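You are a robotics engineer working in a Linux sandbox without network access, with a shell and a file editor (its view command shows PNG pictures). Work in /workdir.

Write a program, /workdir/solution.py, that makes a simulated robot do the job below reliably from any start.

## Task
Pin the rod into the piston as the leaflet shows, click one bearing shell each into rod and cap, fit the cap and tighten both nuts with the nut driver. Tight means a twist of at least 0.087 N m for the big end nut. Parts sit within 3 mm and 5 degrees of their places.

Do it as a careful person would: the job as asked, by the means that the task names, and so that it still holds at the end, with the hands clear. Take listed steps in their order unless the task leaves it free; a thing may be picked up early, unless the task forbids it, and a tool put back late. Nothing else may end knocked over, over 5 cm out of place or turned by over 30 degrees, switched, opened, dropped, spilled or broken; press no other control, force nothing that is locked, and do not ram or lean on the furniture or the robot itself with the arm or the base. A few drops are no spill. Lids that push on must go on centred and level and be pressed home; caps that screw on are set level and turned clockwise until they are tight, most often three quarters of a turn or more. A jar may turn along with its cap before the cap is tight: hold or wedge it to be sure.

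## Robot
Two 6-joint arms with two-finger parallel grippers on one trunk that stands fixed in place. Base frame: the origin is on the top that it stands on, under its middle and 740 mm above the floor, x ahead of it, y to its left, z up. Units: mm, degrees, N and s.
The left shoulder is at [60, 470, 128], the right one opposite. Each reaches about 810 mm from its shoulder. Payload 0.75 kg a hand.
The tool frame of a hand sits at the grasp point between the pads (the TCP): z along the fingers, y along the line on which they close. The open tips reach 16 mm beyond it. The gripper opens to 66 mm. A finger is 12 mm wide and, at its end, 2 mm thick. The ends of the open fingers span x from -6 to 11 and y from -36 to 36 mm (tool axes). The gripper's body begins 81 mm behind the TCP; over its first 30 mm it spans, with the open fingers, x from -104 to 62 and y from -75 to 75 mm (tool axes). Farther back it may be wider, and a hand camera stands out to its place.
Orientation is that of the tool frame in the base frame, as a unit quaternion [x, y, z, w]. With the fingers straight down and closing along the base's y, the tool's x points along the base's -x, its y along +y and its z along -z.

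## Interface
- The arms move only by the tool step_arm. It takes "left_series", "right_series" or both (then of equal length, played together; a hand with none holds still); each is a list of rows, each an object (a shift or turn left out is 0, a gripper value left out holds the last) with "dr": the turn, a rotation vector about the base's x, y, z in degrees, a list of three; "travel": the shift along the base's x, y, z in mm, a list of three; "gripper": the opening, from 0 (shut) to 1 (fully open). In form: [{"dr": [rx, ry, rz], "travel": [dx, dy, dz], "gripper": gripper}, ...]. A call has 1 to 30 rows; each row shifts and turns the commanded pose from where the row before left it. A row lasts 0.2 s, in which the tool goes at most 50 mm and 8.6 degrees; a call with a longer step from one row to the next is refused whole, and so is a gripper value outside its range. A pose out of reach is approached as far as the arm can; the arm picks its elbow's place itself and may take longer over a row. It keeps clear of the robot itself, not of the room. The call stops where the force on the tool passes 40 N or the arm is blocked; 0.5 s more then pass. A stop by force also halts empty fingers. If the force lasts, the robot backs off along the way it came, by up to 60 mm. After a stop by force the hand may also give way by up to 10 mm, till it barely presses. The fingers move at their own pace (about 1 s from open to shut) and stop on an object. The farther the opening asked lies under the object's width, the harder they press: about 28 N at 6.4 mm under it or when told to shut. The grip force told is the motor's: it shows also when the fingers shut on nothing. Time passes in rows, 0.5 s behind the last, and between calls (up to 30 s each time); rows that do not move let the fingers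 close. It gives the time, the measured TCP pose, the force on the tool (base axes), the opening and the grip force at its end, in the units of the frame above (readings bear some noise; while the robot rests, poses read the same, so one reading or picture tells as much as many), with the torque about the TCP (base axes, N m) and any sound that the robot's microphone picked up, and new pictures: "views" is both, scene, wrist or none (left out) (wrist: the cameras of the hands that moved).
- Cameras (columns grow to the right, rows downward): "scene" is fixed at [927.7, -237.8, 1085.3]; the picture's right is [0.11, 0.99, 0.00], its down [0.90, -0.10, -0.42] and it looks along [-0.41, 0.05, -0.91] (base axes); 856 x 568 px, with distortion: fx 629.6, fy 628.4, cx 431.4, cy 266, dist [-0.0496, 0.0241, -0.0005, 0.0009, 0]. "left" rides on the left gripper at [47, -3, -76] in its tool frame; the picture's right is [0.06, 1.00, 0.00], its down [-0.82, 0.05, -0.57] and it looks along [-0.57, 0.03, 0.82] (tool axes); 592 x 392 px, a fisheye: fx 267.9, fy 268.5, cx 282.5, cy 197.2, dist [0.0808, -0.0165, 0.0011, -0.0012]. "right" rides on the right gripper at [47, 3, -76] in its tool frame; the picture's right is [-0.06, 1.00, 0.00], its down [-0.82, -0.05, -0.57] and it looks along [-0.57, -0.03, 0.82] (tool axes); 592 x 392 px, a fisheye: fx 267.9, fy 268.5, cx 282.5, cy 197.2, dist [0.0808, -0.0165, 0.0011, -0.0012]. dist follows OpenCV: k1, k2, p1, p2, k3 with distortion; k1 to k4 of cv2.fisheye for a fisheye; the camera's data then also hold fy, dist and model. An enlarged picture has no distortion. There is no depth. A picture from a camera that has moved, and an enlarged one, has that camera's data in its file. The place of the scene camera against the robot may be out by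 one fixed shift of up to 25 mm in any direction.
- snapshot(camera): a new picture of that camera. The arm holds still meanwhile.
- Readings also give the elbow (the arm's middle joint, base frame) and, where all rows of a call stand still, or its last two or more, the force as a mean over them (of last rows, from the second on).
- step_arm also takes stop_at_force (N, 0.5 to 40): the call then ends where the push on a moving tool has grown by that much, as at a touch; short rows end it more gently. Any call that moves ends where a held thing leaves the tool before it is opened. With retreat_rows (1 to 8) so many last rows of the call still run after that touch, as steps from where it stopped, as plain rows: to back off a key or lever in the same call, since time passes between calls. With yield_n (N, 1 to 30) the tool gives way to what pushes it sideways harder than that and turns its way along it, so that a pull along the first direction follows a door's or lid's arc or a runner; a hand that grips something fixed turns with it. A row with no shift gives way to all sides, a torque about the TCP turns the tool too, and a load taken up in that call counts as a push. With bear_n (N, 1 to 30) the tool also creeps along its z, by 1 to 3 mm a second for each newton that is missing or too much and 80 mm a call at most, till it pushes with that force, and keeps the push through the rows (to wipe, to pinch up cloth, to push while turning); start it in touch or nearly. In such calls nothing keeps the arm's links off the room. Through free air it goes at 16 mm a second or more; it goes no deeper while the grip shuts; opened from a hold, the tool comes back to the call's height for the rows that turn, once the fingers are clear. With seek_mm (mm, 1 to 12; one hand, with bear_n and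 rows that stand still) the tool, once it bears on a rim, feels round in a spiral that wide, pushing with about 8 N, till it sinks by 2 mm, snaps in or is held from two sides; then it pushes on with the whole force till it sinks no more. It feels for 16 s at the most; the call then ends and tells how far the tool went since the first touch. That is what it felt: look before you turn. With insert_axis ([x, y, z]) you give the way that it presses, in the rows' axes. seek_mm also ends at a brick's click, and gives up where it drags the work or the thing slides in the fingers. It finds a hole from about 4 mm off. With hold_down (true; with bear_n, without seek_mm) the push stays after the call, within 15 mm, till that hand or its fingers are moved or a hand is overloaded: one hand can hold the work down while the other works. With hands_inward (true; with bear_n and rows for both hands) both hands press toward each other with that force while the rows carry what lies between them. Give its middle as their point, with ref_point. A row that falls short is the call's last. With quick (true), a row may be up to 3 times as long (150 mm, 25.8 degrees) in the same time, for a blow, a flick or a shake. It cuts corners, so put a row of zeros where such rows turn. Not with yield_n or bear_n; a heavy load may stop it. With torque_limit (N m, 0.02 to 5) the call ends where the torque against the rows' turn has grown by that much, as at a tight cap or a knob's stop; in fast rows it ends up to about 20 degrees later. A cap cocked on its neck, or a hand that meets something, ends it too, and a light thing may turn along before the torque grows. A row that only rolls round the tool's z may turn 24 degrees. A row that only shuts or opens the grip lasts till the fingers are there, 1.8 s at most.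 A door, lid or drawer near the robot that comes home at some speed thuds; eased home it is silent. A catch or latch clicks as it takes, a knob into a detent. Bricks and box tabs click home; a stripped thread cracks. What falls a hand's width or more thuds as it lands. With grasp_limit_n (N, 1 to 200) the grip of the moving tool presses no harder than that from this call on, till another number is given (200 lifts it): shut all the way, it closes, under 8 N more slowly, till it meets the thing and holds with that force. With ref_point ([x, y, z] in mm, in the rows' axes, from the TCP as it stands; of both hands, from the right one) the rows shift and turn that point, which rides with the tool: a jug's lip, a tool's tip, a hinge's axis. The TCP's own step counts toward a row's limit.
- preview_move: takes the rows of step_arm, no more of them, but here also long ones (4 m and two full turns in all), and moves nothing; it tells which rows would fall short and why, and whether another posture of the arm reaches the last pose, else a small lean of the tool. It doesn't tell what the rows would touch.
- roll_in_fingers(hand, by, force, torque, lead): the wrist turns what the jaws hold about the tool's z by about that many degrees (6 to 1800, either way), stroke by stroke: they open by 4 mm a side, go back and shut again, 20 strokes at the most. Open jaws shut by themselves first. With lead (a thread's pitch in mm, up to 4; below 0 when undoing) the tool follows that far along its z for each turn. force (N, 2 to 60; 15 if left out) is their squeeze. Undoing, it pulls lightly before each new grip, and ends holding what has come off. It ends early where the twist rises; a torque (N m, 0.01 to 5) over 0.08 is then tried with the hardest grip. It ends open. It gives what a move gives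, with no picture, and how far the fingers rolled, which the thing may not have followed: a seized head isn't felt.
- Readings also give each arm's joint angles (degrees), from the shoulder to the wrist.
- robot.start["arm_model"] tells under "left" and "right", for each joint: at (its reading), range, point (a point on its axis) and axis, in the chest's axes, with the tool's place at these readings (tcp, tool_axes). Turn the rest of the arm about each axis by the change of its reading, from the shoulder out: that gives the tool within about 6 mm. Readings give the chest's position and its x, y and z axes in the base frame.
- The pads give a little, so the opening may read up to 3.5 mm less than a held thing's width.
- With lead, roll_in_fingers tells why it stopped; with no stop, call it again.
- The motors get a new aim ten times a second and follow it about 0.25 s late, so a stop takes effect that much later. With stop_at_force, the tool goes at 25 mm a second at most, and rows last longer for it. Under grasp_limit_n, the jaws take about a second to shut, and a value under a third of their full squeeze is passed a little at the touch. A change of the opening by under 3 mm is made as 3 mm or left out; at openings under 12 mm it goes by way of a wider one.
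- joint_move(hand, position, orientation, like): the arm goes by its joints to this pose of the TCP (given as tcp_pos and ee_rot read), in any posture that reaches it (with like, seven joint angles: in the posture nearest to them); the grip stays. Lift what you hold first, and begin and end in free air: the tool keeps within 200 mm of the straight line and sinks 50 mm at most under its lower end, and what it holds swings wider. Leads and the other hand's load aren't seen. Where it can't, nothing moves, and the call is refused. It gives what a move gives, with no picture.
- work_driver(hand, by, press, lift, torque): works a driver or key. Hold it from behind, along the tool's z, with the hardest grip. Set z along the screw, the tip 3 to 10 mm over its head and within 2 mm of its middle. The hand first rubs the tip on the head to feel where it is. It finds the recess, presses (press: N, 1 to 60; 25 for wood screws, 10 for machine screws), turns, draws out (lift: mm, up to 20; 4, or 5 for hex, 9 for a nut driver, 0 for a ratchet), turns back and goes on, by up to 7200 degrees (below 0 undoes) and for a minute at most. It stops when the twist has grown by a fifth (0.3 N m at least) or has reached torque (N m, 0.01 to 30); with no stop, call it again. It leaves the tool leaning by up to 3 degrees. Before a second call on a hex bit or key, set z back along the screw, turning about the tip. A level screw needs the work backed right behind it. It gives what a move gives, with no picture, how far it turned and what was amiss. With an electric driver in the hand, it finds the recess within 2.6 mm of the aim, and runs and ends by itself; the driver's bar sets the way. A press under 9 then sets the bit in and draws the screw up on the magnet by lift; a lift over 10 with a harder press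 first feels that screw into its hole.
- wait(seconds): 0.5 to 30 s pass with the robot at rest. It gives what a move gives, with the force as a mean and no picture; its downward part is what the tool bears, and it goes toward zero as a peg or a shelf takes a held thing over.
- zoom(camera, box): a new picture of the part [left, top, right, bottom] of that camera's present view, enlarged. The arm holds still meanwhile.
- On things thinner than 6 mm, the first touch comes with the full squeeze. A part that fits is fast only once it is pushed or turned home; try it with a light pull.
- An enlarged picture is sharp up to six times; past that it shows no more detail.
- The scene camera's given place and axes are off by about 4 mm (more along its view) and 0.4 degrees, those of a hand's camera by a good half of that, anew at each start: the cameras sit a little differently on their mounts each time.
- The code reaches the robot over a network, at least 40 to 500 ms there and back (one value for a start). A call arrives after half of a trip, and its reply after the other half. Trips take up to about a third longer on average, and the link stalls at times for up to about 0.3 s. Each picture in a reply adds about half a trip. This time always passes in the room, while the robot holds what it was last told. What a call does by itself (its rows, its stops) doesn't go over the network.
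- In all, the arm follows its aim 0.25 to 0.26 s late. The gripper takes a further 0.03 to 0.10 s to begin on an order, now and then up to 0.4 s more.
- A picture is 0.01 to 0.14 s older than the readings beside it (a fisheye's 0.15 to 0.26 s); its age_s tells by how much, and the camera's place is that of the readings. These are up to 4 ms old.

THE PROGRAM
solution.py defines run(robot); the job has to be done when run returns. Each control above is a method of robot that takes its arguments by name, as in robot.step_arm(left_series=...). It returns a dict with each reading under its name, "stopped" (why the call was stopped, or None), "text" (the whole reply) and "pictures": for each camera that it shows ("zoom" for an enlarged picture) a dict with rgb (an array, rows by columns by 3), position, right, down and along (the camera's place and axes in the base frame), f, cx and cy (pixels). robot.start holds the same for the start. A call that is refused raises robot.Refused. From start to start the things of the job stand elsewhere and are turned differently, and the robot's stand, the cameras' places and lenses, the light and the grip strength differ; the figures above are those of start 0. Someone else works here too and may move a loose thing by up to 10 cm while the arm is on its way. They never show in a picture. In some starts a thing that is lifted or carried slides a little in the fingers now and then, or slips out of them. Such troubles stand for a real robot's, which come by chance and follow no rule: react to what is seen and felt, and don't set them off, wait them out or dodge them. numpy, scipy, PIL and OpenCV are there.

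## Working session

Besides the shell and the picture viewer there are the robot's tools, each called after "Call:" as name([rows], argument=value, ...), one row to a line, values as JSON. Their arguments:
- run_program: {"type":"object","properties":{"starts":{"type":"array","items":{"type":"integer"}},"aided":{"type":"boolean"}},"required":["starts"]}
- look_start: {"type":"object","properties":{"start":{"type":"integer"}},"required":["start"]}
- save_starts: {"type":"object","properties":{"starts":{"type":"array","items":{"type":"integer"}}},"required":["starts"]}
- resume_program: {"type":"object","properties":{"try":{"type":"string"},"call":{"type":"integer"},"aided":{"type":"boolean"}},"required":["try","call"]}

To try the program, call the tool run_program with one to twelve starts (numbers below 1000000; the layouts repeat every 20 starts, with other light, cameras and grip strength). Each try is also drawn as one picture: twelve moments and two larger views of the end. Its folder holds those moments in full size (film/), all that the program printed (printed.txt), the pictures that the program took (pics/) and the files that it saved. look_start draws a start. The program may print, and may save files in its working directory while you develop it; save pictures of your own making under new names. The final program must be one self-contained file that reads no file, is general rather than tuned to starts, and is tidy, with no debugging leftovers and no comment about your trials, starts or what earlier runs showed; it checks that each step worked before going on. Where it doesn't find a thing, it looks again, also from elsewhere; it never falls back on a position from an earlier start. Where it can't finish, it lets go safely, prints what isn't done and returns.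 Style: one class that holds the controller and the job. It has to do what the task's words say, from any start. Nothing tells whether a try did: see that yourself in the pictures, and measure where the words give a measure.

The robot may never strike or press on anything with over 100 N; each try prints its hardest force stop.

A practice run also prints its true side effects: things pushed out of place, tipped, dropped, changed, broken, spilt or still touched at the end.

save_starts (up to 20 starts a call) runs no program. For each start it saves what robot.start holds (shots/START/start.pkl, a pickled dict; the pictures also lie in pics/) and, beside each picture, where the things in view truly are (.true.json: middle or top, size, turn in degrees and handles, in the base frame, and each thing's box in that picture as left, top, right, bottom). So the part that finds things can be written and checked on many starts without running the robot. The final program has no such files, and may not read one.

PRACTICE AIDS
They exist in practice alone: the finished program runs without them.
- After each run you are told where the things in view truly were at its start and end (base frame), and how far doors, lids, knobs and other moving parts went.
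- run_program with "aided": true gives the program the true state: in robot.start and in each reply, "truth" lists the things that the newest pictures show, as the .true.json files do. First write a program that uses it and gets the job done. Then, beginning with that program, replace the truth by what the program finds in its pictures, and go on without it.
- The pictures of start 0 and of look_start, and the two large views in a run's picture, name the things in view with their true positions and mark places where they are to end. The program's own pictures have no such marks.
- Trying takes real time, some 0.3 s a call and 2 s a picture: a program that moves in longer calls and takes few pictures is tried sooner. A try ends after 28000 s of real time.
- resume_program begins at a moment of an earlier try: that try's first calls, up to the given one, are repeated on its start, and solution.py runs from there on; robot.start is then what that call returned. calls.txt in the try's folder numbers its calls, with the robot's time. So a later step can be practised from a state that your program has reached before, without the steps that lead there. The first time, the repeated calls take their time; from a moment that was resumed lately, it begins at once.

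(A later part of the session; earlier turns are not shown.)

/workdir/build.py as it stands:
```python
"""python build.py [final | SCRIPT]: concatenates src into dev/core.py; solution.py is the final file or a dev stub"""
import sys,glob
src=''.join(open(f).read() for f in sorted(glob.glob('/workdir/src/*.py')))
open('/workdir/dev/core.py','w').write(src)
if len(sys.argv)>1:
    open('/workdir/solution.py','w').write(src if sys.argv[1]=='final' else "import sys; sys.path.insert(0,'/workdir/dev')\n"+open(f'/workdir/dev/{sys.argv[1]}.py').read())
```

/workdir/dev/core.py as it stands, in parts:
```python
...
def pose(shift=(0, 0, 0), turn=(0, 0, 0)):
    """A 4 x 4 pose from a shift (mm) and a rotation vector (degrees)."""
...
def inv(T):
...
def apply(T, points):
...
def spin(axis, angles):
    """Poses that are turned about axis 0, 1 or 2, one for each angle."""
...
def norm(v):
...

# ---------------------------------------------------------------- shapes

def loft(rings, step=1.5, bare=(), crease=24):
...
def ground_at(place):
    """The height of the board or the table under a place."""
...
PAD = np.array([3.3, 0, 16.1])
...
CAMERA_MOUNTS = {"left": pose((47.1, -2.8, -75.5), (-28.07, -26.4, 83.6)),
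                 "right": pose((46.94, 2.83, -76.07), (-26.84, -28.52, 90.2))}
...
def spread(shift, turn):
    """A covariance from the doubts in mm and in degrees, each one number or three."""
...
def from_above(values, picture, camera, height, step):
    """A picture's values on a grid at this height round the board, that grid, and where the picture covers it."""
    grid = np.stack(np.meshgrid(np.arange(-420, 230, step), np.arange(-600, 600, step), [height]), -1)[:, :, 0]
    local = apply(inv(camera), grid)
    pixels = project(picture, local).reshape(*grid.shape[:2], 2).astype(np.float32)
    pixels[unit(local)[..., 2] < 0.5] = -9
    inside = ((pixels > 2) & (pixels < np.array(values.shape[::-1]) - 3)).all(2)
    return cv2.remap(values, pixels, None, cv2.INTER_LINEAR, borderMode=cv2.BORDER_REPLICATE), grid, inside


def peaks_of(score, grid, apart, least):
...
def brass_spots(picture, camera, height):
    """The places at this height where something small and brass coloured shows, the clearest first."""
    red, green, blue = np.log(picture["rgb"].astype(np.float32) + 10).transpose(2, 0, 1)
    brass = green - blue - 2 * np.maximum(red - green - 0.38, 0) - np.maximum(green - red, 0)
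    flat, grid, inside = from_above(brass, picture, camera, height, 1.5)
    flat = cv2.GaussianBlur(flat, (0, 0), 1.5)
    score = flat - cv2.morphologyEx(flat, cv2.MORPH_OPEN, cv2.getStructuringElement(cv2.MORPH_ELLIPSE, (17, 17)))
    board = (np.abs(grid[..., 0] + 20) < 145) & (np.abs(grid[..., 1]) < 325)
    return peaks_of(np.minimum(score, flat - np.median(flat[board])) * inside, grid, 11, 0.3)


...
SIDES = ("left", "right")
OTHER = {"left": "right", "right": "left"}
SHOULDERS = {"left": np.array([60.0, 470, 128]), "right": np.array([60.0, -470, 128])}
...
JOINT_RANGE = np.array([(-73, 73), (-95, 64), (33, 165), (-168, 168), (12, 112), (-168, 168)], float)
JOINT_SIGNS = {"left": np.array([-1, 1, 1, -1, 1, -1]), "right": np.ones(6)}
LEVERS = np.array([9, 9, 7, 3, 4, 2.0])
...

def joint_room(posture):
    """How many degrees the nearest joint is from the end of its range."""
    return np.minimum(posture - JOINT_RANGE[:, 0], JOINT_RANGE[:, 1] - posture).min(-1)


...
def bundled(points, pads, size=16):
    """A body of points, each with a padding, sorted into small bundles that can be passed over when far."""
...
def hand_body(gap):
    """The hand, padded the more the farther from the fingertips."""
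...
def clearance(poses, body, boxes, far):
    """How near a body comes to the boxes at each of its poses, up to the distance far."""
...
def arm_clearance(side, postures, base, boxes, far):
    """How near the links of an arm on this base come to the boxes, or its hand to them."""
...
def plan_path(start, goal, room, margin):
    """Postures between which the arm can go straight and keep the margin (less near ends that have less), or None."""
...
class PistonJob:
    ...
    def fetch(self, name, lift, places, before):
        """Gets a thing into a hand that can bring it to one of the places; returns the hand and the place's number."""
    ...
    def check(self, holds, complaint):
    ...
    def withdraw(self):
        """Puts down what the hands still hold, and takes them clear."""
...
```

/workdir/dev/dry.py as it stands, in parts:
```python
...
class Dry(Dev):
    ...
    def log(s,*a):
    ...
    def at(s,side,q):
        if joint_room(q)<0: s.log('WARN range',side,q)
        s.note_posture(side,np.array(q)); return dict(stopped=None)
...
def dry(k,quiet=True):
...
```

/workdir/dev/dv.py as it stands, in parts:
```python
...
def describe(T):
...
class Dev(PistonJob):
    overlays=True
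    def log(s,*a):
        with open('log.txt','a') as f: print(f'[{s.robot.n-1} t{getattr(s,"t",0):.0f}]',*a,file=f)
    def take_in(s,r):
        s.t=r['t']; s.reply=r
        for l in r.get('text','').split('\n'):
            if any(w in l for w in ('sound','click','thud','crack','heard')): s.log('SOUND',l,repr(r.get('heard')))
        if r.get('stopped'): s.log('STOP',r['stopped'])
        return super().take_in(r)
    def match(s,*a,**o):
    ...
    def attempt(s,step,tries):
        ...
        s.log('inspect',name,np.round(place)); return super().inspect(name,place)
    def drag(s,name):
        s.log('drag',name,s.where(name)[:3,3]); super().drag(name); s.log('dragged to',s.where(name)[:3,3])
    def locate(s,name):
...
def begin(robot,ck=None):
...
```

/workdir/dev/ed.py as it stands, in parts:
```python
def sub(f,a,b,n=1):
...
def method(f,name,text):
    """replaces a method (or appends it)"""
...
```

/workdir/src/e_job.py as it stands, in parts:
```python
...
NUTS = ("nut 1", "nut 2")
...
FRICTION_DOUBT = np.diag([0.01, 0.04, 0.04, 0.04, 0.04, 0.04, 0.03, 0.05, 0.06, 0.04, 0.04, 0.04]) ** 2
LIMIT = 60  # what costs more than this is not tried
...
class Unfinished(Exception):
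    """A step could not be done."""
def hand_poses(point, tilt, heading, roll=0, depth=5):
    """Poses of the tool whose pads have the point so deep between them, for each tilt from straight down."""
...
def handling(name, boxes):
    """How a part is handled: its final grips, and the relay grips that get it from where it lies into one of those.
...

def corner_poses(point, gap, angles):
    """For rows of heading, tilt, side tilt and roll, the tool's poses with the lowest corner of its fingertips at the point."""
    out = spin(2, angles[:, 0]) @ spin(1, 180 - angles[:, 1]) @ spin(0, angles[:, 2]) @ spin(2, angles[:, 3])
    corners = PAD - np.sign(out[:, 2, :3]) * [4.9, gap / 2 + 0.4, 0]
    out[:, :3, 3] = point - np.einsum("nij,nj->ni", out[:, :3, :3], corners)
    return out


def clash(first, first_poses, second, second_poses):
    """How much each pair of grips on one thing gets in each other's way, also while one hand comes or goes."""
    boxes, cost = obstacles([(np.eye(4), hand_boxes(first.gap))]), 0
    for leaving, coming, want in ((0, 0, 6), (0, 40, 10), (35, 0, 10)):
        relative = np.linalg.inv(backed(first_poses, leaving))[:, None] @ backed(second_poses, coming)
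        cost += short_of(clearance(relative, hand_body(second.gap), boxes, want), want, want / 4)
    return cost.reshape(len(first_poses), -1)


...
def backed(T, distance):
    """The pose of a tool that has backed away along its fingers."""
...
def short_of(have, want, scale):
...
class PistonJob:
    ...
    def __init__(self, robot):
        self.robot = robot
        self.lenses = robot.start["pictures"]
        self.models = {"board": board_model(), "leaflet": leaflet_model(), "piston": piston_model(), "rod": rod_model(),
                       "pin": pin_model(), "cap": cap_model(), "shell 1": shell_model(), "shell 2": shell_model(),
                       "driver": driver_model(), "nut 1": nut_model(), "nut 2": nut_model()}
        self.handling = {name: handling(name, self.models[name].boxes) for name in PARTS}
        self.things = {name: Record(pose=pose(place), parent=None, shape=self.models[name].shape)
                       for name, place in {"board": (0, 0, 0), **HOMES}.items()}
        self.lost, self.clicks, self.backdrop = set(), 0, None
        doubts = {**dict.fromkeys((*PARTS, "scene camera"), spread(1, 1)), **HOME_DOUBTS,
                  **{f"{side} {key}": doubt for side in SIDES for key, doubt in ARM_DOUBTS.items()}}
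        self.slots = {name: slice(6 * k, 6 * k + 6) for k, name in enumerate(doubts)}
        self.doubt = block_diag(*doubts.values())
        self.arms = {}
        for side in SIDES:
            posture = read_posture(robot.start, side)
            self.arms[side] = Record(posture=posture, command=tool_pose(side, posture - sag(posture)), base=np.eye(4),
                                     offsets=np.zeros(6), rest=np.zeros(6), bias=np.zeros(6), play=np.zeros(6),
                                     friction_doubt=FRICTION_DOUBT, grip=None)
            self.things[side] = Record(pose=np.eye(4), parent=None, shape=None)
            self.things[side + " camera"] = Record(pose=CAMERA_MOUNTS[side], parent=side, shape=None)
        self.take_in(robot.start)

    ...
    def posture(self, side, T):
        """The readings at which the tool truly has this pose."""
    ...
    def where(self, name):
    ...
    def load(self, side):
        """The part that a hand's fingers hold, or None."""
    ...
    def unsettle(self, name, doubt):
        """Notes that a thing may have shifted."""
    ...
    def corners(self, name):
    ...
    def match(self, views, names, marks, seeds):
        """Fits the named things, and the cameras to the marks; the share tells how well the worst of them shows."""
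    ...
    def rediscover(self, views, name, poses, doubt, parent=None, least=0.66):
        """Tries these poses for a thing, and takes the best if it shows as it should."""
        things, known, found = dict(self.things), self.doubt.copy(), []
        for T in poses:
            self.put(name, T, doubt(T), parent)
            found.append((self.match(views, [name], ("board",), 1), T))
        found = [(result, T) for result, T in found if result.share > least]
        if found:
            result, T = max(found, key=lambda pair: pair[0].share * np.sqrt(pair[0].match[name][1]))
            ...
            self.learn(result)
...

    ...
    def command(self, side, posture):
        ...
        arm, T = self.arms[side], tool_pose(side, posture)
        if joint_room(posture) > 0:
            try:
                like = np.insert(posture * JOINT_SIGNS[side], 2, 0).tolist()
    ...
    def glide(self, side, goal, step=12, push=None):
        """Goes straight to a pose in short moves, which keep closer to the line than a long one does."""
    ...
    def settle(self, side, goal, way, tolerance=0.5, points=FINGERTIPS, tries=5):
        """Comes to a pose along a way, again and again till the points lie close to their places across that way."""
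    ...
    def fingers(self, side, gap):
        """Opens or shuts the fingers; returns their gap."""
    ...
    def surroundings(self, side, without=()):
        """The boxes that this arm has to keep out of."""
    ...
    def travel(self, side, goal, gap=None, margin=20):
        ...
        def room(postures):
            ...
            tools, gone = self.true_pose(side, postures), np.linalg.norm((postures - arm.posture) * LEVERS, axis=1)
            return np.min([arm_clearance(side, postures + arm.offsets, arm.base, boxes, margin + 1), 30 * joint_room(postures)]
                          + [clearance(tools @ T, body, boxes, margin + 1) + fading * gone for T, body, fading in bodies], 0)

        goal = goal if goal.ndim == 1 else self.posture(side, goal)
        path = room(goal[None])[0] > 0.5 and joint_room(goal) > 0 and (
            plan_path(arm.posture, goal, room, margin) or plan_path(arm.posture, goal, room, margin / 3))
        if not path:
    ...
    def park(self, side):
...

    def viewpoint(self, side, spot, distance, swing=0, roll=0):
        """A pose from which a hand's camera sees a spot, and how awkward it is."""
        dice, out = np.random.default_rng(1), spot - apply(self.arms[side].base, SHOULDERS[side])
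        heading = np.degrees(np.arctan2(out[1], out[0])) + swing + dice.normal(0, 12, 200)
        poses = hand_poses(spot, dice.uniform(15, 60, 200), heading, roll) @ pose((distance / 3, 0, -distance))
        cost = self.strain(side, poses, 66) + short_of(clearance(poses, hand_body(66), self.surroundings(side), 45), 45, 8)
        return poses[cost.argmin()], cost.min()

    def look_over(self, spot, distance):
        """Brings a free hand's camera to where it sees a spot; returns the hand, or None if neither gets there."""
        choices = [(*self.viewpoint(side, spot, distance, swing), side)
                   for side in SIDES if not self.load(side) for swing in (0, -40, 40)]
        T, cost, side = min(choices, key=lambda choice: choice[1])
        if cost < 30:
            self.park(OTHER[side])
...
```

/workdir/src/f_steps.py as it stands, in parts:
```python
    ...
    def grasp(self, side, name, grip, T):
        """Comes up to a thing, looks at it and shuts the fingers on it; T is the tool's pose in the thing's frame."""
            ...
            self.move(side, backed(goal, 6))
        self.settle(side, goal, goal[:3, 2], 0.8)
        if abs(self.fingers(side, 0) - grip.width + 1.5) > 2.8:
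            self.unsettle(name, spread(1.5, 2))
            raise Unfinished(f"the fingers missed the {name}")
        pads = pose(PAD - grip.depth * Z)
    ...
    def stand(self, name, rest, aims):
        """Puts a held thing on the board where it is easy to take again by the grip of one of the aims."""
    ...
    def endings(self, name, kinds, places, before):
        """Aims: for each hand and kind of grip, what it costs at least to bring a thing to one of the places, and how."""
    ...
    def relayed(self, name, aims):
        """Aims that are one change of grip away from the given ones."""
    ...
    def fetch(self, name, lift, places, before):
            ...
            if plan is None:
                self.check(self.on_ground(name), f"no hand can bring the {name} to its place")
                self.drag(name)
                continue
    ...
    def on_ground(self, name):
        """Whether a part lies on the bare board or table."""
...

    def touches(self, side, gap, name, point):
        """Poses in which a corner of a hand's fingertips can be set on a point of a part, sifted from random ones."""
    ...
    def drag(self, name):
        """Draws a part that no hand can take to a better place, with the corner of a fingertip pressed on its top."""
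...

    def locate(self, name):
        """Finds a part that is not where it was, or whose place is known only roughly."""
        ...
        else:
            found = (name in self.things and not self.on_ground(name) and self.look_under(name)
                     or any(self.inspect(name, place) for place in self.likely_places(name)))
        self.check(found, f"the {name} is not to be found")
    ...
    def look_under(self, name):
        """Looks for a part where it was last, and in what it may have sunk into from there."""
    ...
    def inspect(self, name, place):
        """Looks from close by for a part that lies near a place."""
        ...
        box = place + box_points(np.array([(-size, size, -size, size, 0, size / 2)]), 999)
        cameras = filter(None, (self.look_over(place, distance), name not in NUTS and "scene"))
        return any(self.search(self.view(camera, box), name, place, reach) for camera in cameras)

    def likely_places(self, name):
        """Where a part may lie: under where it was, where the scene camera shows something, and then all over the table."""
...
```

View /workdir/pics/m.png

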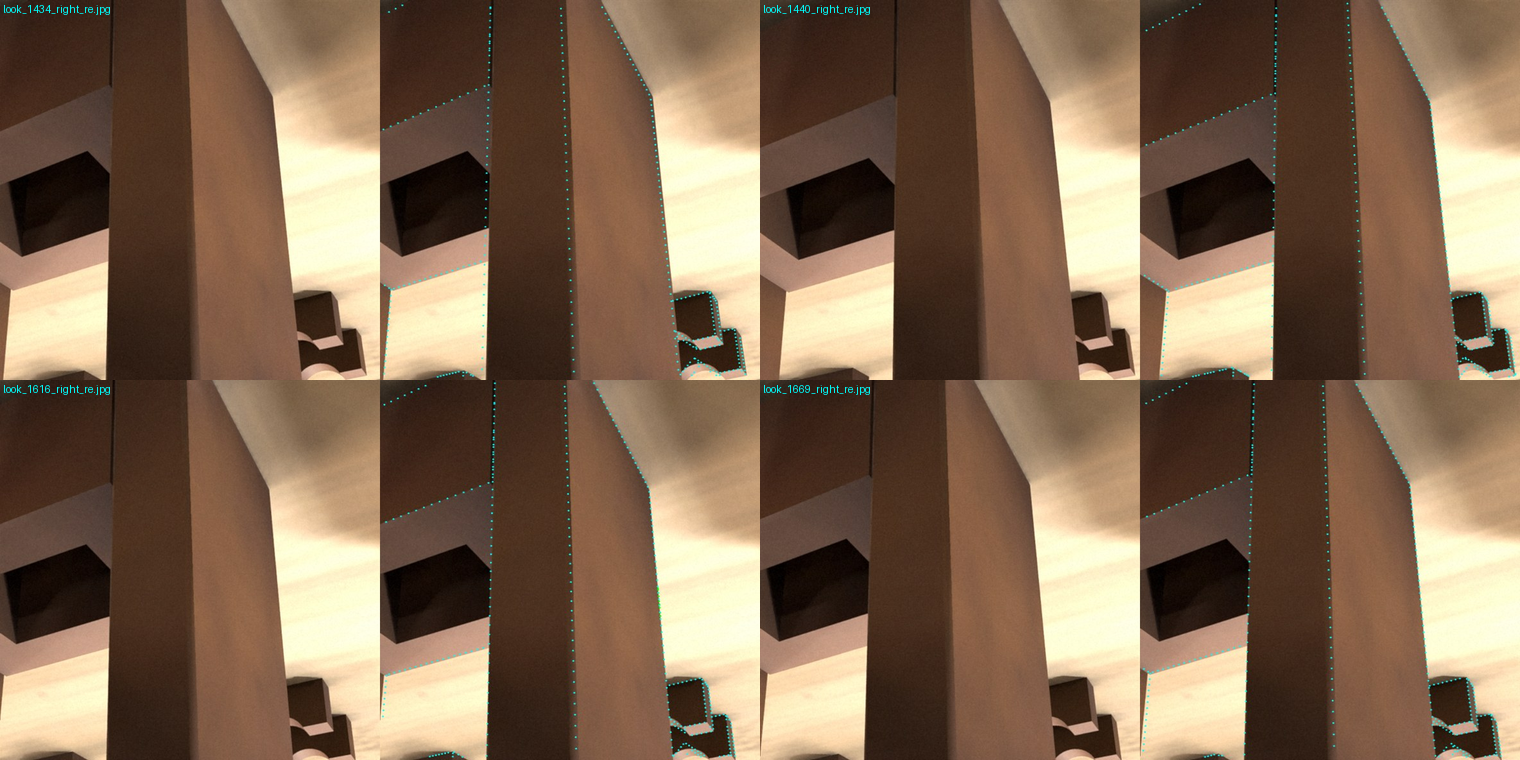

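```bash
cd /workdir/dev; python - <<'E'
from ed import *
import re
sub('d','''JOINT_SIGNS =''','''JOINT_ENDS = np.array([(-75, 75), (-100, 68), (19, 170), (-170, 170), (10, 118), (-170, 170)], float)
JOINT_SIGNS =''')
sub('d','''def joint_room(posture):
    """How many degrees the nearest joint is from the end of its range."""
    return np.minimum(posture - JOINT_RANGE[:, 0], JOINT_RANGE[:, 1] - posture).min(-1)''',
'''def joint_room(posture, ends=JOINT_RANGE):
    """How many degrees the nearest joint is from the end of the range in which it works well, or from other ends."""
    return np.minimum(posture - ends[:, 0], ends[:, 1] - posture).min(-1)''')
sub('c','np.arange(-420, 230, step), np.arange(-600, 600, step)','np.arange(-420, 175, step), np.arange(-600, 600, step)')
sub('c','''    return peaks_of(np.minimum(score, flat - np.median(flat[board])) * inside, grid, 11, 0.3)''',
'''    inside[[0, -1]], inside[:, [0, -1]] = False, False
    return peaks_of(np.minimum(score, flat - np.median(flat[board])) * inside, grid, 11, 0.3)''') if 0 else None
s=open('/workdir/src/e_job.py').read()
a=s.index('def corner_poses'); b=s.index('def clash')
s=s[:a]+'''def slanted_poses(place, gap, angles):
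    """For rows of heading, tilt, side tilt and roll, the tool's poses round a nut at a place, just clear of the ground."""
    out = spin(2, angles[:, 0]) @ spin(1, 180 - angles[:, 1]) @ spin(0, angles[:, 2]) @ spin(2, angles[:, 3])
    up = out[:, 2, :3]
    out[:, :3, 3] = place - np.einsum("nij,nj->ni", out[:, :3, :3], PAD - 1.5 * Z - 4 * up * X)
    out[:, 2, 3] = place[2] + 1.3 - (up * (PAD - np.sign(up) * [4.9, gap / 2 + 0.4, 0])).sum(1)
    return out


'''+s[b:]
open('/workdir/src/e_job.py','w').write(s)
sub('e','''        if joint_room(posture) > 0:
            try:''','''        if joint_room(posture, JOINT_ENDS) > 0:
            try:''')
sub('e','''            return np.min([arm_clearance(side, postures + arm.offsets, arm.base, boxes, margin + 1), 30 * joint_room(postures)]
                          + [clearance(tools @ T, body, boxes, margin + 1) + fading * gone for T, body, fading in bodies], 0)''',
'''            return np.min([clearance(tools @ T, body, boxes, margin + 1) + fading * gone for T, body, fading in bodies]
                          + [arm_clearance(side, postures + arm.offsets, arm.base, boxes, margin + 1),
                             15 * joint_room(postures, JOINT_ENDS)], 0)''')
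sub('e','''        path = room(goal[None])[0] > 0.5 and joint_room(goal) > 0 and (
            plan_path(arm.posture, goal, room, margin) or plan_path(arm.posture, goal, room, margin / 3))''',
'''        path = room(goal[None])[0] > 0.5 and (plan_path(arm.posture, goal, room, margin)
                                              or plan_path(arm.posture, goal, room, margin / 3))''')
method('e','strain','''
    def strain(self, side, poses, gap, without=(), want=3, limit=LIMIT, ends=JOINT_RANGE):
        """How awkward each pose of the tool is: near the end of a joint's range, near something, or where it failed before."""
        arm, boxes = self.arms[side], self.surroundings(side, (OTHER[side], *without))
        postures = self.posture(side, poses)
        room = joint_room(postures, ends)
        cost = short_of(room, 30, 30) + short_of(room, 9, 5) + short_of(room, 1, 0.15) + short_of(poses[:, 2, 0], 0, 1)
        for snag in arm.snags:
            cost += 3 * (np.linalg.norm((postures - snag) * LEVERS, axis=1) < 40)
        near = cost < limit
        if near.any():
            cost[near] += short_of(clearance(poses[near], hand_body(gap), boxes, want), want, want / 3.75)
            near = cost < limit
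        if near.any():
            room = arm_clearance(side, postures[near] + arm.offsets, arm.base, boxes, 18)
            cost[near] += short_of(room, 18, 6) + short_of(room, 3, 0.5)
        return cost
''')
sub('e','friction_doubt=FRICTION_DOUBT, grip=None)','friction_doubt=FRICTION_DOUBT, grip=None, snags=[])')
method('e','viewpoint','''
    def viewpoint(self, side, spot, distance, swing=0, roll=0):
        """A pose from which a hand's camera sees a spot, and how awkward or hidden it is."""
        dice, out = np.random.default_rng(1), spot - apply(self.arms[side].base, SHOULDERS[side])
        heading = np.degrees(np.arctan2(out[1], out[0])) + swing + dice.normal(0, 12, 200)
        poses = hand_poses(spot, dice.uniform(15, 60, 200), heading, roll) @ pose((distance / 3, 0, -distance))
        boxes, ahead = self.surroundings(side), apply(inv(poses[0]), spot)
        cost = self.strain(side, poses, 66) + short_of(clearance(poses, hand_body(66), boxes, 45), 45, 8)
        sight = np.linspace(CAMERA_MOUNTS[side][:3, 3], ahead, 32)
        for short in (15, 50):
            cost += 8 * (clearance(poses, bundled(sight[np.linalg.norm(sight - ahead, axis=1) > short], 6.0), boxes, 1) < 0)
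        return poses[cost.argmin()], cost.min()
''')
sub('e','''        choices = [(*self.viewpoint(side, spot, distance, swing), side)
                   for side in SIDES if not self.load(side) for swing in (0, -40, 40)]
        T, cost, side = min(choices, key=lambda choice: choice[1])
        if cost < 30:''','''        choices = [(*self.viewpoint(side, spot, distance, swing, roll), side)
                   for side in SIDES if not self.load(side) for swing in (0, -40, 40) for roll in (0, -100, 100)]
        T, cost, side = min(choices, key=lambda choice: choice[1])
        if cost < 45:''')
sub('e','found = [(result, T) for result, T in found if result.share > least]','found = [(result, T) for result, T in found if result.share > least and result.match[name][1] > 30]')
# steps
s=open('/workdir/src/f_steps.py').read()
a=s.index('    def touches('); b=s.index('    def locate(')
s=s[:a]+'''    def pinch(self, side, name):
        """What the least awkward slanted grip of a hand on a nut costs, and that grip; it is sifted from random ones."""
        dice, middle, gap = np.random.default_rng(0), self.corners(name).mean(0), 17
        place = np.r_[middle[:2], ground_at(middle)]
        angles = np.c_[dice.uniform((0, 0, -28), (360, 62, 28), (40000, 3)), dice.choice((0, 180), 40000)]
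        room = joint_room(self.posture(side, slanted_poses(place, gap, angles)), JOINT_ENDS)
        angles = angles[np.argsort(room < 0, kind="stable")[:2500]]
        for jitter in (6, 3, 1.5, 0):
            poses = slanted_poses(place, gap, angles)
            cost = short_of(15, np.abs(angles[:, 2]), 5) + sum(self.strain(side, T, gap, [name], 3, 400, JOINT_ENDS)
                                                               for T in (pose(2 * Z) @ poses, backed(poses, 40)))
            angles = np.repeat(angles[np.argsort(cost)[:20]], 40, 0) + dice.normal(0, jitter, (800, 4)) * [1, 1, 1, 0]
        return cost.min(), side, Record(width=11.5, gap=gap, depth=1.5, final=False, poses=poses[[cost.argmin()]])

    def shift(self, name, places, before):
        """Moves a nut that no hand can take squarely to an open place on the board, in a slanted grip."""
        here, middle = self.where(name), self.corners(name).mean(0)
        cost, side, grip = min((self.pinch(side, name) for side in SIDES), key=lambda choice: choice[0])
        self.check(cost < LIMIT, f"no hand can reach the {name}")
        self.park(OTHER[side])
        self.grasp(side, name, grip, inv(here) @ grip.poses[0])
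        self.glide(side, backed(self.things[side].pose, 30), 8, 0 * Z)
        aims = self.endings(name, itertools.product(SIDES, self.handling[name].finals), places, before)
        self.stand(name, pose(-np.r_[middle[:2], ground_at(middle)]) @ here, aims + self.relayed(name, aims))
        self.lost.add(name)

'''+s[b:]
open('/workdir/src/f_steps.py','w').write(s)
sub('f','''                self.check(self.on_ground(name), f"no hand can bring the {name} to its place")
                self.drag(name)''','''                self.check(name in NUTS and self.on_ground(name), f"no hand can bring the {name} to its place")
                self.shift(name, places, before)''')
sub('f','''        self.settle(side, goal, goal[:3, 2], 0.8)
        if abs(self.fingers(side, 0) - grip.width + 1.5) > 2.8:
            self.unsettle(name, spread(1.5, 2))
            raise Unfinished(f"the fingers missed the {name}")''','''        reached = self.settle(side, goal, goal[:3, 2], 0.8) < 3
        if not reached or not max(grip.width - 4.3, 0.45 * grip.width) < self.fingers(side, 0) < grip.width + 1.3:
            self.arms[side].snags.append(self.posture(side, goal))
            self.unsettle(name, spread(1.5, 2))
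            raise Unfinished(f"the fingers missed the {name}")''')
sub('f','''            found = (name in self.things and not self.on_ground(name) and self.look_under(name)
                     or any(self.inspect(name, place) for place in self.likely_places(name)))''',
'''            found = (name in self.things and not self.on_ground(name) and self.look_under(name)
                     or any(self.inspect(name, place) for place in apart(self.likely_places(name), 8)))''')
sub('f','''        cameras = filter(None, (self.look_over(place, distance), name not in NUTS and "scene"))
        return''','''        cameras = filter(None, (self.look_over(place + 5 * Z, distance), "scene"))
        return''')
sub('a','''# ---------------------------------------------------------------- shapes
''','''def apart(places, distance):
    """The places in turn, but for those that lie near an earlier one."""
    earlier = []
    for place in places:
        if all(norm((place - other)[:2]) > distance for other in earlier):
            earlier.append(place)
            yield place


# ---------------------------------------------------------------- shapes
''')
sub('dv','''    def drag(s,name):
        s.log('drag',name,s.where(name)[:3,3]); super().drag(name); s.log('dragged to',s.where(name)[:3,3])''',
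'''    def shift(s,name,*a):
        s.log('shift',name,s.where(name)[:3,3]); super().shift(name,*a); s.log('shifted to',s.where(name)[:3,3])
    def pinch(s,side,name):
        r=super().pinch(side,name); T=r[2].poses[0]; s.log('choose pinch',side,'%.1f'%r[0],describe(T),'y',T[:3,1],s.posture(side,T).round()); return r''')
sub('dv','''        s.t=r['t']; s.reply=r
''','''        s.t=r['t']; s.reply=r
        if s.t>s.time_limit: s.log('TIME LIMIT'); raise TimeoutError('dev time limit')
''')
sub('dv','    overlays=True\n','    overlays=True; time_limit=2300\n')
sub('dev/dry.py',"if joint_room(q)<0:","if joint_room(q,JOINT_ENDS)<0:")
E
cd ..; python build.py; cd dev; sed -i 's/if np.shape(getattr(a,.friction_doubt.,0))!=(12,12): a.friction_doubt=FRICTION_DOUBT$/a.snags=getattr(a,"snags",[])/' off.py; grep -n snags off.py; (python dry.py 8-9 7,15 v | grep -E "choose|shift|TROUB|WARN|done|FAIL" | cut -c1-200 > /tmp/a.txt & python dry.py 8-9 11,16 v | grep -E "choose|shift|TROUB|WARN|done|FAIL" | cut -c1-200 > /tmp/b.txt; wait); cat /tmp/a.txt /tmp/b.txt
```

```text
13:        a.snags=getattr(a,"snags",[])
choose nut 2 ls 14.2 10 tilt 15 head -106 x [-0.27 -0.93  0.26] at [-134.   88.   35.] 0.2s
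choose nut 2 ld 4.0 10 tilt 44 head 60 x [-0.36 -0.62 -0.69] at [-98. 218.  34.] 0.1s
choose nut 1 NONE 0.0 0.1s
shift nut 1 [ -32. -123.   15.]
choose pinch left 406.3 tilt 63 head -59 x [-0.4   0.29 -0.87] at [ -36. -114.   32.] y [ 0.8   0.58 -0.17] [-48.  53.  63. -85.  10.  79.]
choose pinch right 15.4 tilt 26 head 119 x [-0.97  0.02  0.24] at [ -27. -129.   34.] y [0.11 0.92 0.37] [30. 60. 32. 26. 88. 33.]
shifted to [  27.34 -216.48   15.  ]
choose nut 1 rd 5.1 10 tilt 46 head 74 x [-0.2  -0.67 -0.72] at [  25. -224.   34.] 0.1s
7 done 8s len 4.8 nut 2 ls 14.2 | nut 2 ld 4.0 | nut 1 NONE 0.0 | pinch left 406.3 | pinch right 15.4 | nut 1 rd 5.1
choose nut 1 rs 14.5 10 tilt 15 head 111 x [ 0.35 -0.9  -0.26] at [-120.   21.   36.] 0.1s
choose nut 1 ld 4.2 10 tilt 44 head -89 x [-0.01  0.72 -0.69] at [-122.  -34.   34.] 0.1s
choose nut 2 NONE 0.0 0.1s
shift nut 2 [94.  2. 15.]
choose pinch left 35.5 tilt 57 head -80 x [ 0.19  0.57 -0.8 ] at [91. 10. 34.] y [0.97 0.02 0.24] [-32.  67.  32. -54.  50.  89.]
choose pinch right 8.6 tilt 55 head 86 x [ 0.27 -0.57 -0.78] at [92. -6. 34.] y [-0.96 -0.12 -0.25] [ 28.  67.  31.  53.  60. -95.]
shifted to [ -88.11 -266.44   15.  ]
choose nut 2 rd 4.3 10 tilt 44 head -26 x [-0.65  0.31 -0.69] at [ -95. -263.   34.] 0.1s
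15 done 10s len 7.1 nut 1 rs 14.5 | nut 1 ld 4.2 | nut 2 NONE 0.0 | pinch left 35.5 | pinch right 8.6 | nut 2 rd 4.3
choose nut 2 NONE 0.0 0.1s
shift nut 2 [139. 222.   0.]
choose pinch left 9.0 tilt 27 head -63 x [-0.96  0.1  -0.27] at [140. 228.  21.] y [ 0.2   0.91 -0.37] [-23.  61.  32. -19.  66.  -9.]
choose pinch right 6738.1 tilt 17 head 145 x [-0.49  0.83  0.27] at [144. 218.  18.] y [ 0.84  0.53 -0.12] [ 43.  73.  11.  17.  99. 103.]
shifted to [ 27.8  130.78  15.  ]
choose nut 2 ld 4.7 10 tilt 44 head -12 x [-0.7   0.15 -0.69] at [ 21. 132.  34.] 0.1s
choose nut 1 ls 14.4 10 tilt 25 head 24 x [0.83 0.37 0.42] at [ 18. 194.  33.] 0.1s
choose nut 1 rd 4.2 10 tilt 44 head 86 x [-0.05 -0.72 -0.69] at [-110.   51.   34.] 0.1s
11 done 6s len 4.5 nut 2 NONE 0.0 | pinch left 9.0 | pinch right 6738.1 | nut 2 ld 4.7 | nut 1 ls 14.4 | nut 1 rd 4.2
choose nut 2 NONE 0.0 0.1s
shift nut 2 [ 136.97 -104.58    0.  ]
choose pinch left 9.6 tilt 25 head -124 x [-0.97  0.08  0.22] at [ 143. -100.   19.] y [-0.    0.93 -0.36] [-38.  63.  29. -17.  70. -78.]
choose pinch right 350.5 tilt 48 head 1 x [-0.57  0.55 -0.61] at [ 129. -108.   21.] y [0.36 0.83 0.42] [44. 46. 70.  5. 15. 28.]
shifted to [ 49.6  230.59  15.  ]
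choose nut 2 ld 4.3 10 tilt 44 head -156 x [ 0.66  0.29 -0.69] at [ 56. 234.  34.] 0.1s
choose nut 1 NONE 0.0 0.1s
shift nut 1 [  44.34 -126.5    15.  ]
choose pinch left 8.5 tilt 42 head -140 x [-0.15 -0.8   0.58] at [  52. -119.   32.] y [-0.84  0.41  0.34] [ -42.   63.   33.  -38.   61. -146.]
choose pinch right 11.5 tilt 13 head 12 x [-0.38  0.92 -0.04] at [  43. -130.   34.] y [0.9  0.38 0.22] [41. 45. 59.  4. 64. 62.]
shifted to [ 61.03 247.    15.  ]
choose nut 1 ld 4.5 10 tilt 44 head -159 x [ 0.67  0.26 -0.69] at [ 68. 250.  34.] 0.1s
16 done 18s len 6.3 nut 2 NONE 0.0 | pinch left 9.6 | pinch right 350.5 | nut 2 ld 4.3 | nut 1 NONE 0.0 | pinch left 8.5 | pinch right 11.5 | nut 1 ld 4.5
```

```bash
cd /workdir; cat > dev/x_pinch.py <<'E'
from dv import *
def run(robot):
    J=begin(robot); J.stop_at=1; J.time_limit=600
    J.attempt(J.prepare,2)
    places=pose((0,31,196))@spin(2,range(0,60,10))
    for name in NUTS:
        def step():
            J.lost.add(name)
            side,_=J.fetch(name,[20*Z],places,[15*Z])
            J.log('FETCHED',name,side)
            J.withdraw()
        J.attempt(step,2)
E
python build.py x_pinch
```

```text
(no output)
```

Call:
run_program(starts=[7,11,15,16])

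```text
start 7: the program ran to its end; ended at 163 s after 103 calls; force stops 0; side effects: none; picture: runs/060_start7/film.png
truly, at the start (base frame, mm): forged piston rod middle [485.0, -130.0, 100.0], turned 90.0 degrees; wrist pin middle [615.0, -120.0, 35.0], turned 90.0 degrees; big end cap middle [485.0, 190.0, 34.0], turned 90.0 degrees; bearing shell middle [615.0, -240.0, 35.0], turned 90.0 degrees; bearing shell middle [515.0, -240.0, 35.0], turned 90.0 degrees; big end nut middle [523.0, -93.0, 20.0], turned 108.0 degrees; big end nut middle [419.0, 111.0, 20.0], turned 164.0 degrees; piston leaflet middle [245.0, 112.0, 133.0], turned 92.0 degrees; mailer leaflet middle [233.0, -860.0, 173.0], turned 90.0 degrees; piston parts board middle [535.0, 30.0, 81.0], turned 90.0 degrees; slipper piston middle [555.0, 30.0, 41.0], turned 90.0 degrees; cylinder head leaflet middle [27.0, -860.0, 173.0], turned 90.0 degrees; stubby nut driver middle [575.0, 310.0, 64.0], turned 90.0 degrees
truly, at the end (base frame, mm): forged piston rod middle [485.0, -130.0, 100.0], turned 90.0 degrees; wrist pin middle [615.0, -120.0, 35.0], turned 90.0 degrees; big end cap middle [485.0, 190.0, 34.0], turned 90.0 degrees; bearing shell middle [615.0, -240.0, 35.0], turned 90.0 degrees; bearing shell middle [515.0, -240.0, 35.0], turned 90.0 degrees; big end nut middle [523.0, -93.0, 20.0], turned 108.0 degrees; big end nut middle [437.0, 60.0, 20.0], turned 175.0 degrees; piston parts board middle [535.0, 30.0, 81.0], turned 90.0 degrees; slipper piston middle [555.0, 30.0, 41.0], turned 90.0 degrees; piston leaflet middle [245.0, 112.0, 133.0], turned 92.0 degrees; stubby nut driver middle [575.0, 310.0, 64.0], turned 90.0 degrees
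Trouble: no hand can reach the nut 2.
Trouble: no hand can reach the nut 2.

start 11: the program ran to its end; ended at 229 s after 185 calls; force stops 0; side effects: none; picture: runs/060_start11/film.png
truly, at the start (base frame, mm): forged piston rod middle [435.0, -230.0, 100.0], turned 90.0 degrees; wrist pin middle [565.0, -220.0, 35.0], turned 90.0 degrees; big end cap middle [435.0, 90.0, 34.0], turned 90.0 degrees; bearing shell middle [565.0, -340.0, 35.0], turned 90.0 degrees; bearing shell middle [465.0, -340.0, 35.0], turned 90.0 degrees; big end nut middle [531.0, 128.0, 20.0], turned 174.0 degrees; big end nut middle [644.0, 152.0, 5.0], turned 46.0 degrees; piston leaflet middle [164.0, -115.0, 133.0], turned 90.0 degrees; stubby nut driver middle [525.0, 210.0, 64.0], turned 90.0 degrees; piston parts board middle [485.0, -70.0, 81.0], turned 90.0 degrees; slipper piston middle [505.0, -70.0, 41.0], turned 90.0 degrees
truly, at the end (base frame, mm): forged piston rod middle [435.0, -230.0, 100.0], turned 90.0 degrees; wrist pin middle [565.0, -219.0, 35.0], turned 90.0 degrees; big end cap middle [434.0, 90.0, 34.0], turned 90.0 degrees; bearing shell middle [565.0, -339.0, 35.0], turned 90.0 degrees; bearing shell middle [465.0, -340.0, 35.0], turned 90.0 degrees; big end nut middle [449.0, 207.0, 20.0], turned -166.0 degrees; big end nut middle [428.0, 168.0, 20.0], turned 67.0 degrees; stubby nut driver middle [523.0, 211.0, 64.0], turned 90.0 degrees; piston leaflet middle [164.0, -115.0, 133.0], turned 90.0 degrees
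Trouble: the fingers missed the nut 2.

start 15: the program ran to its end; ended at 182 s after 122 calls; force stops 0; side effects: none; picture: runs/060_start15/film.png
truly, at the start (base frame, mm): forged piston rod middle [435.0, -180.0, 100.0], turned 90.0 degrees; wrist pin middle [565.0, -170.0, 35.0], turned 90.0 degrees; big end cap middle [435.0, 140.0, 34.0], turned 90.0 degrees; bearing shell middle [565.0, -290.0, 35.0], turned 90.0 degrees; bearing shell middle [465.0, -290.0, 35.0], turned 90.0 degrees; big end nut middle [385.0, 1.0, 20.0], turned -99.0 degrees; big end nut middle [599.0, -18.0, 20.0], turned -78.0 degrees; mailer leaflet middle [183.0, -910.0, 173.0], turned 90.0 degrees; piston leaflet middle [177.0, 22.0, 133.0], turned 95.0 degrees; slipper piston middle [505.0, -20.0, 41.0], turned 90.0 degrees; piston parts board middle [485.0, -20.0, 81.0], turned 90.0 degrees; stubby nut driver middle [525.0, 260.0, 64.0], turned 90.0 degrees; cylinder head leaflet middle [-23.0, -910.0, 173.0], turned 90.0 degrees
truly, at the end (base frame, mm): forged piston rod middle [435.0, -180.0, 100.0], turned 90.0 degrees; wrist pin middle [565.0, -170.0, 35.0], turned 90.0 degrees; big end cap middle [435.0, 140.0, 34.0], turned 90.0 degrees; bearing shell middle [565.0, -290.0, 35.0], turned 90.0 degrees; bearing shell middle [465.0, -290.0, 35.0], turned 90.0 degrees; big end nut middle [375.0, 5.0, 20.0], turned -132.0 degrees; big end nut middle [512.0, -315.0, 20.0], turned -60.0 degrees; stubby nut driver middle [525.0, 260.0, 64.0], turned 90.0 degrees; piston leaflet middle [177.0, 22.0, 133.0], turned 95.0 degrees

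start 16: the program ran to its end; ended at 210 s after 148 calls; force stops 0; side effects: none; picture: runs/060_start16/film.png
truly, at the start (base frame, mm): forged piston rod middle [435.0, -173.0, 100.0], turned 135.0 degrees; wrist pin middle [520.0, -74.0, 35.0], turned 135.0 degrees; big end cap middle [209.0, 53.0, 34.0], turned 135.0 degrees; bearing shell middle [605.0, -159.0, 35.0], turned 135.0 degrees; bearing shell middle [534.0, -230.0, 35.0], turned 135.0 degrees; big end nut middle [492.0, -69.0, 20.0], turned 151.0 degrees; big end nut middle [542.0, 12.0, 5.0], turned -102.0 degrees; slipper piston middle [371.0, -11.0, 41.0], turned 135.0 degrees; piston leaflet middle [187.0, -276.0, 133.0], turned 139.0 degrees; piston parts board middle [357.0, -25.0, 81.0], turned 135.0 degrees; stubby nut driver middle [187.0, 202.0, 64.0], turned 135.0 degrees
truly, at the end (base frame, mm): forged piston rod middle [435.0, -173.0, 100.0], turned 135.0 degrees; wrist pin middle [520.0, -74.0, 35.0], turned 135.0 degrees; big end cap middle [209.0, 53.0, 34.0], turned 135.0 degrees; bearing shell middle [605.0, -159.0, 35.0], turned 135.0 degrees; bearing shell middle [534.0, -230.0, 35.0], turned 135.0 degrees; big end nut middle [311.0, 78.0, 20.0], turned 125.0 degrees; big end nut middle [293.0, 39.0, 20.0], turned 177.0 degrees; piston leaflet middle [187.0, -276.0, 133.0], turned 139.0 degrees; stubby nut driver middle [187.0, 202.0, 64.0], turned 135.0 degrees
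```

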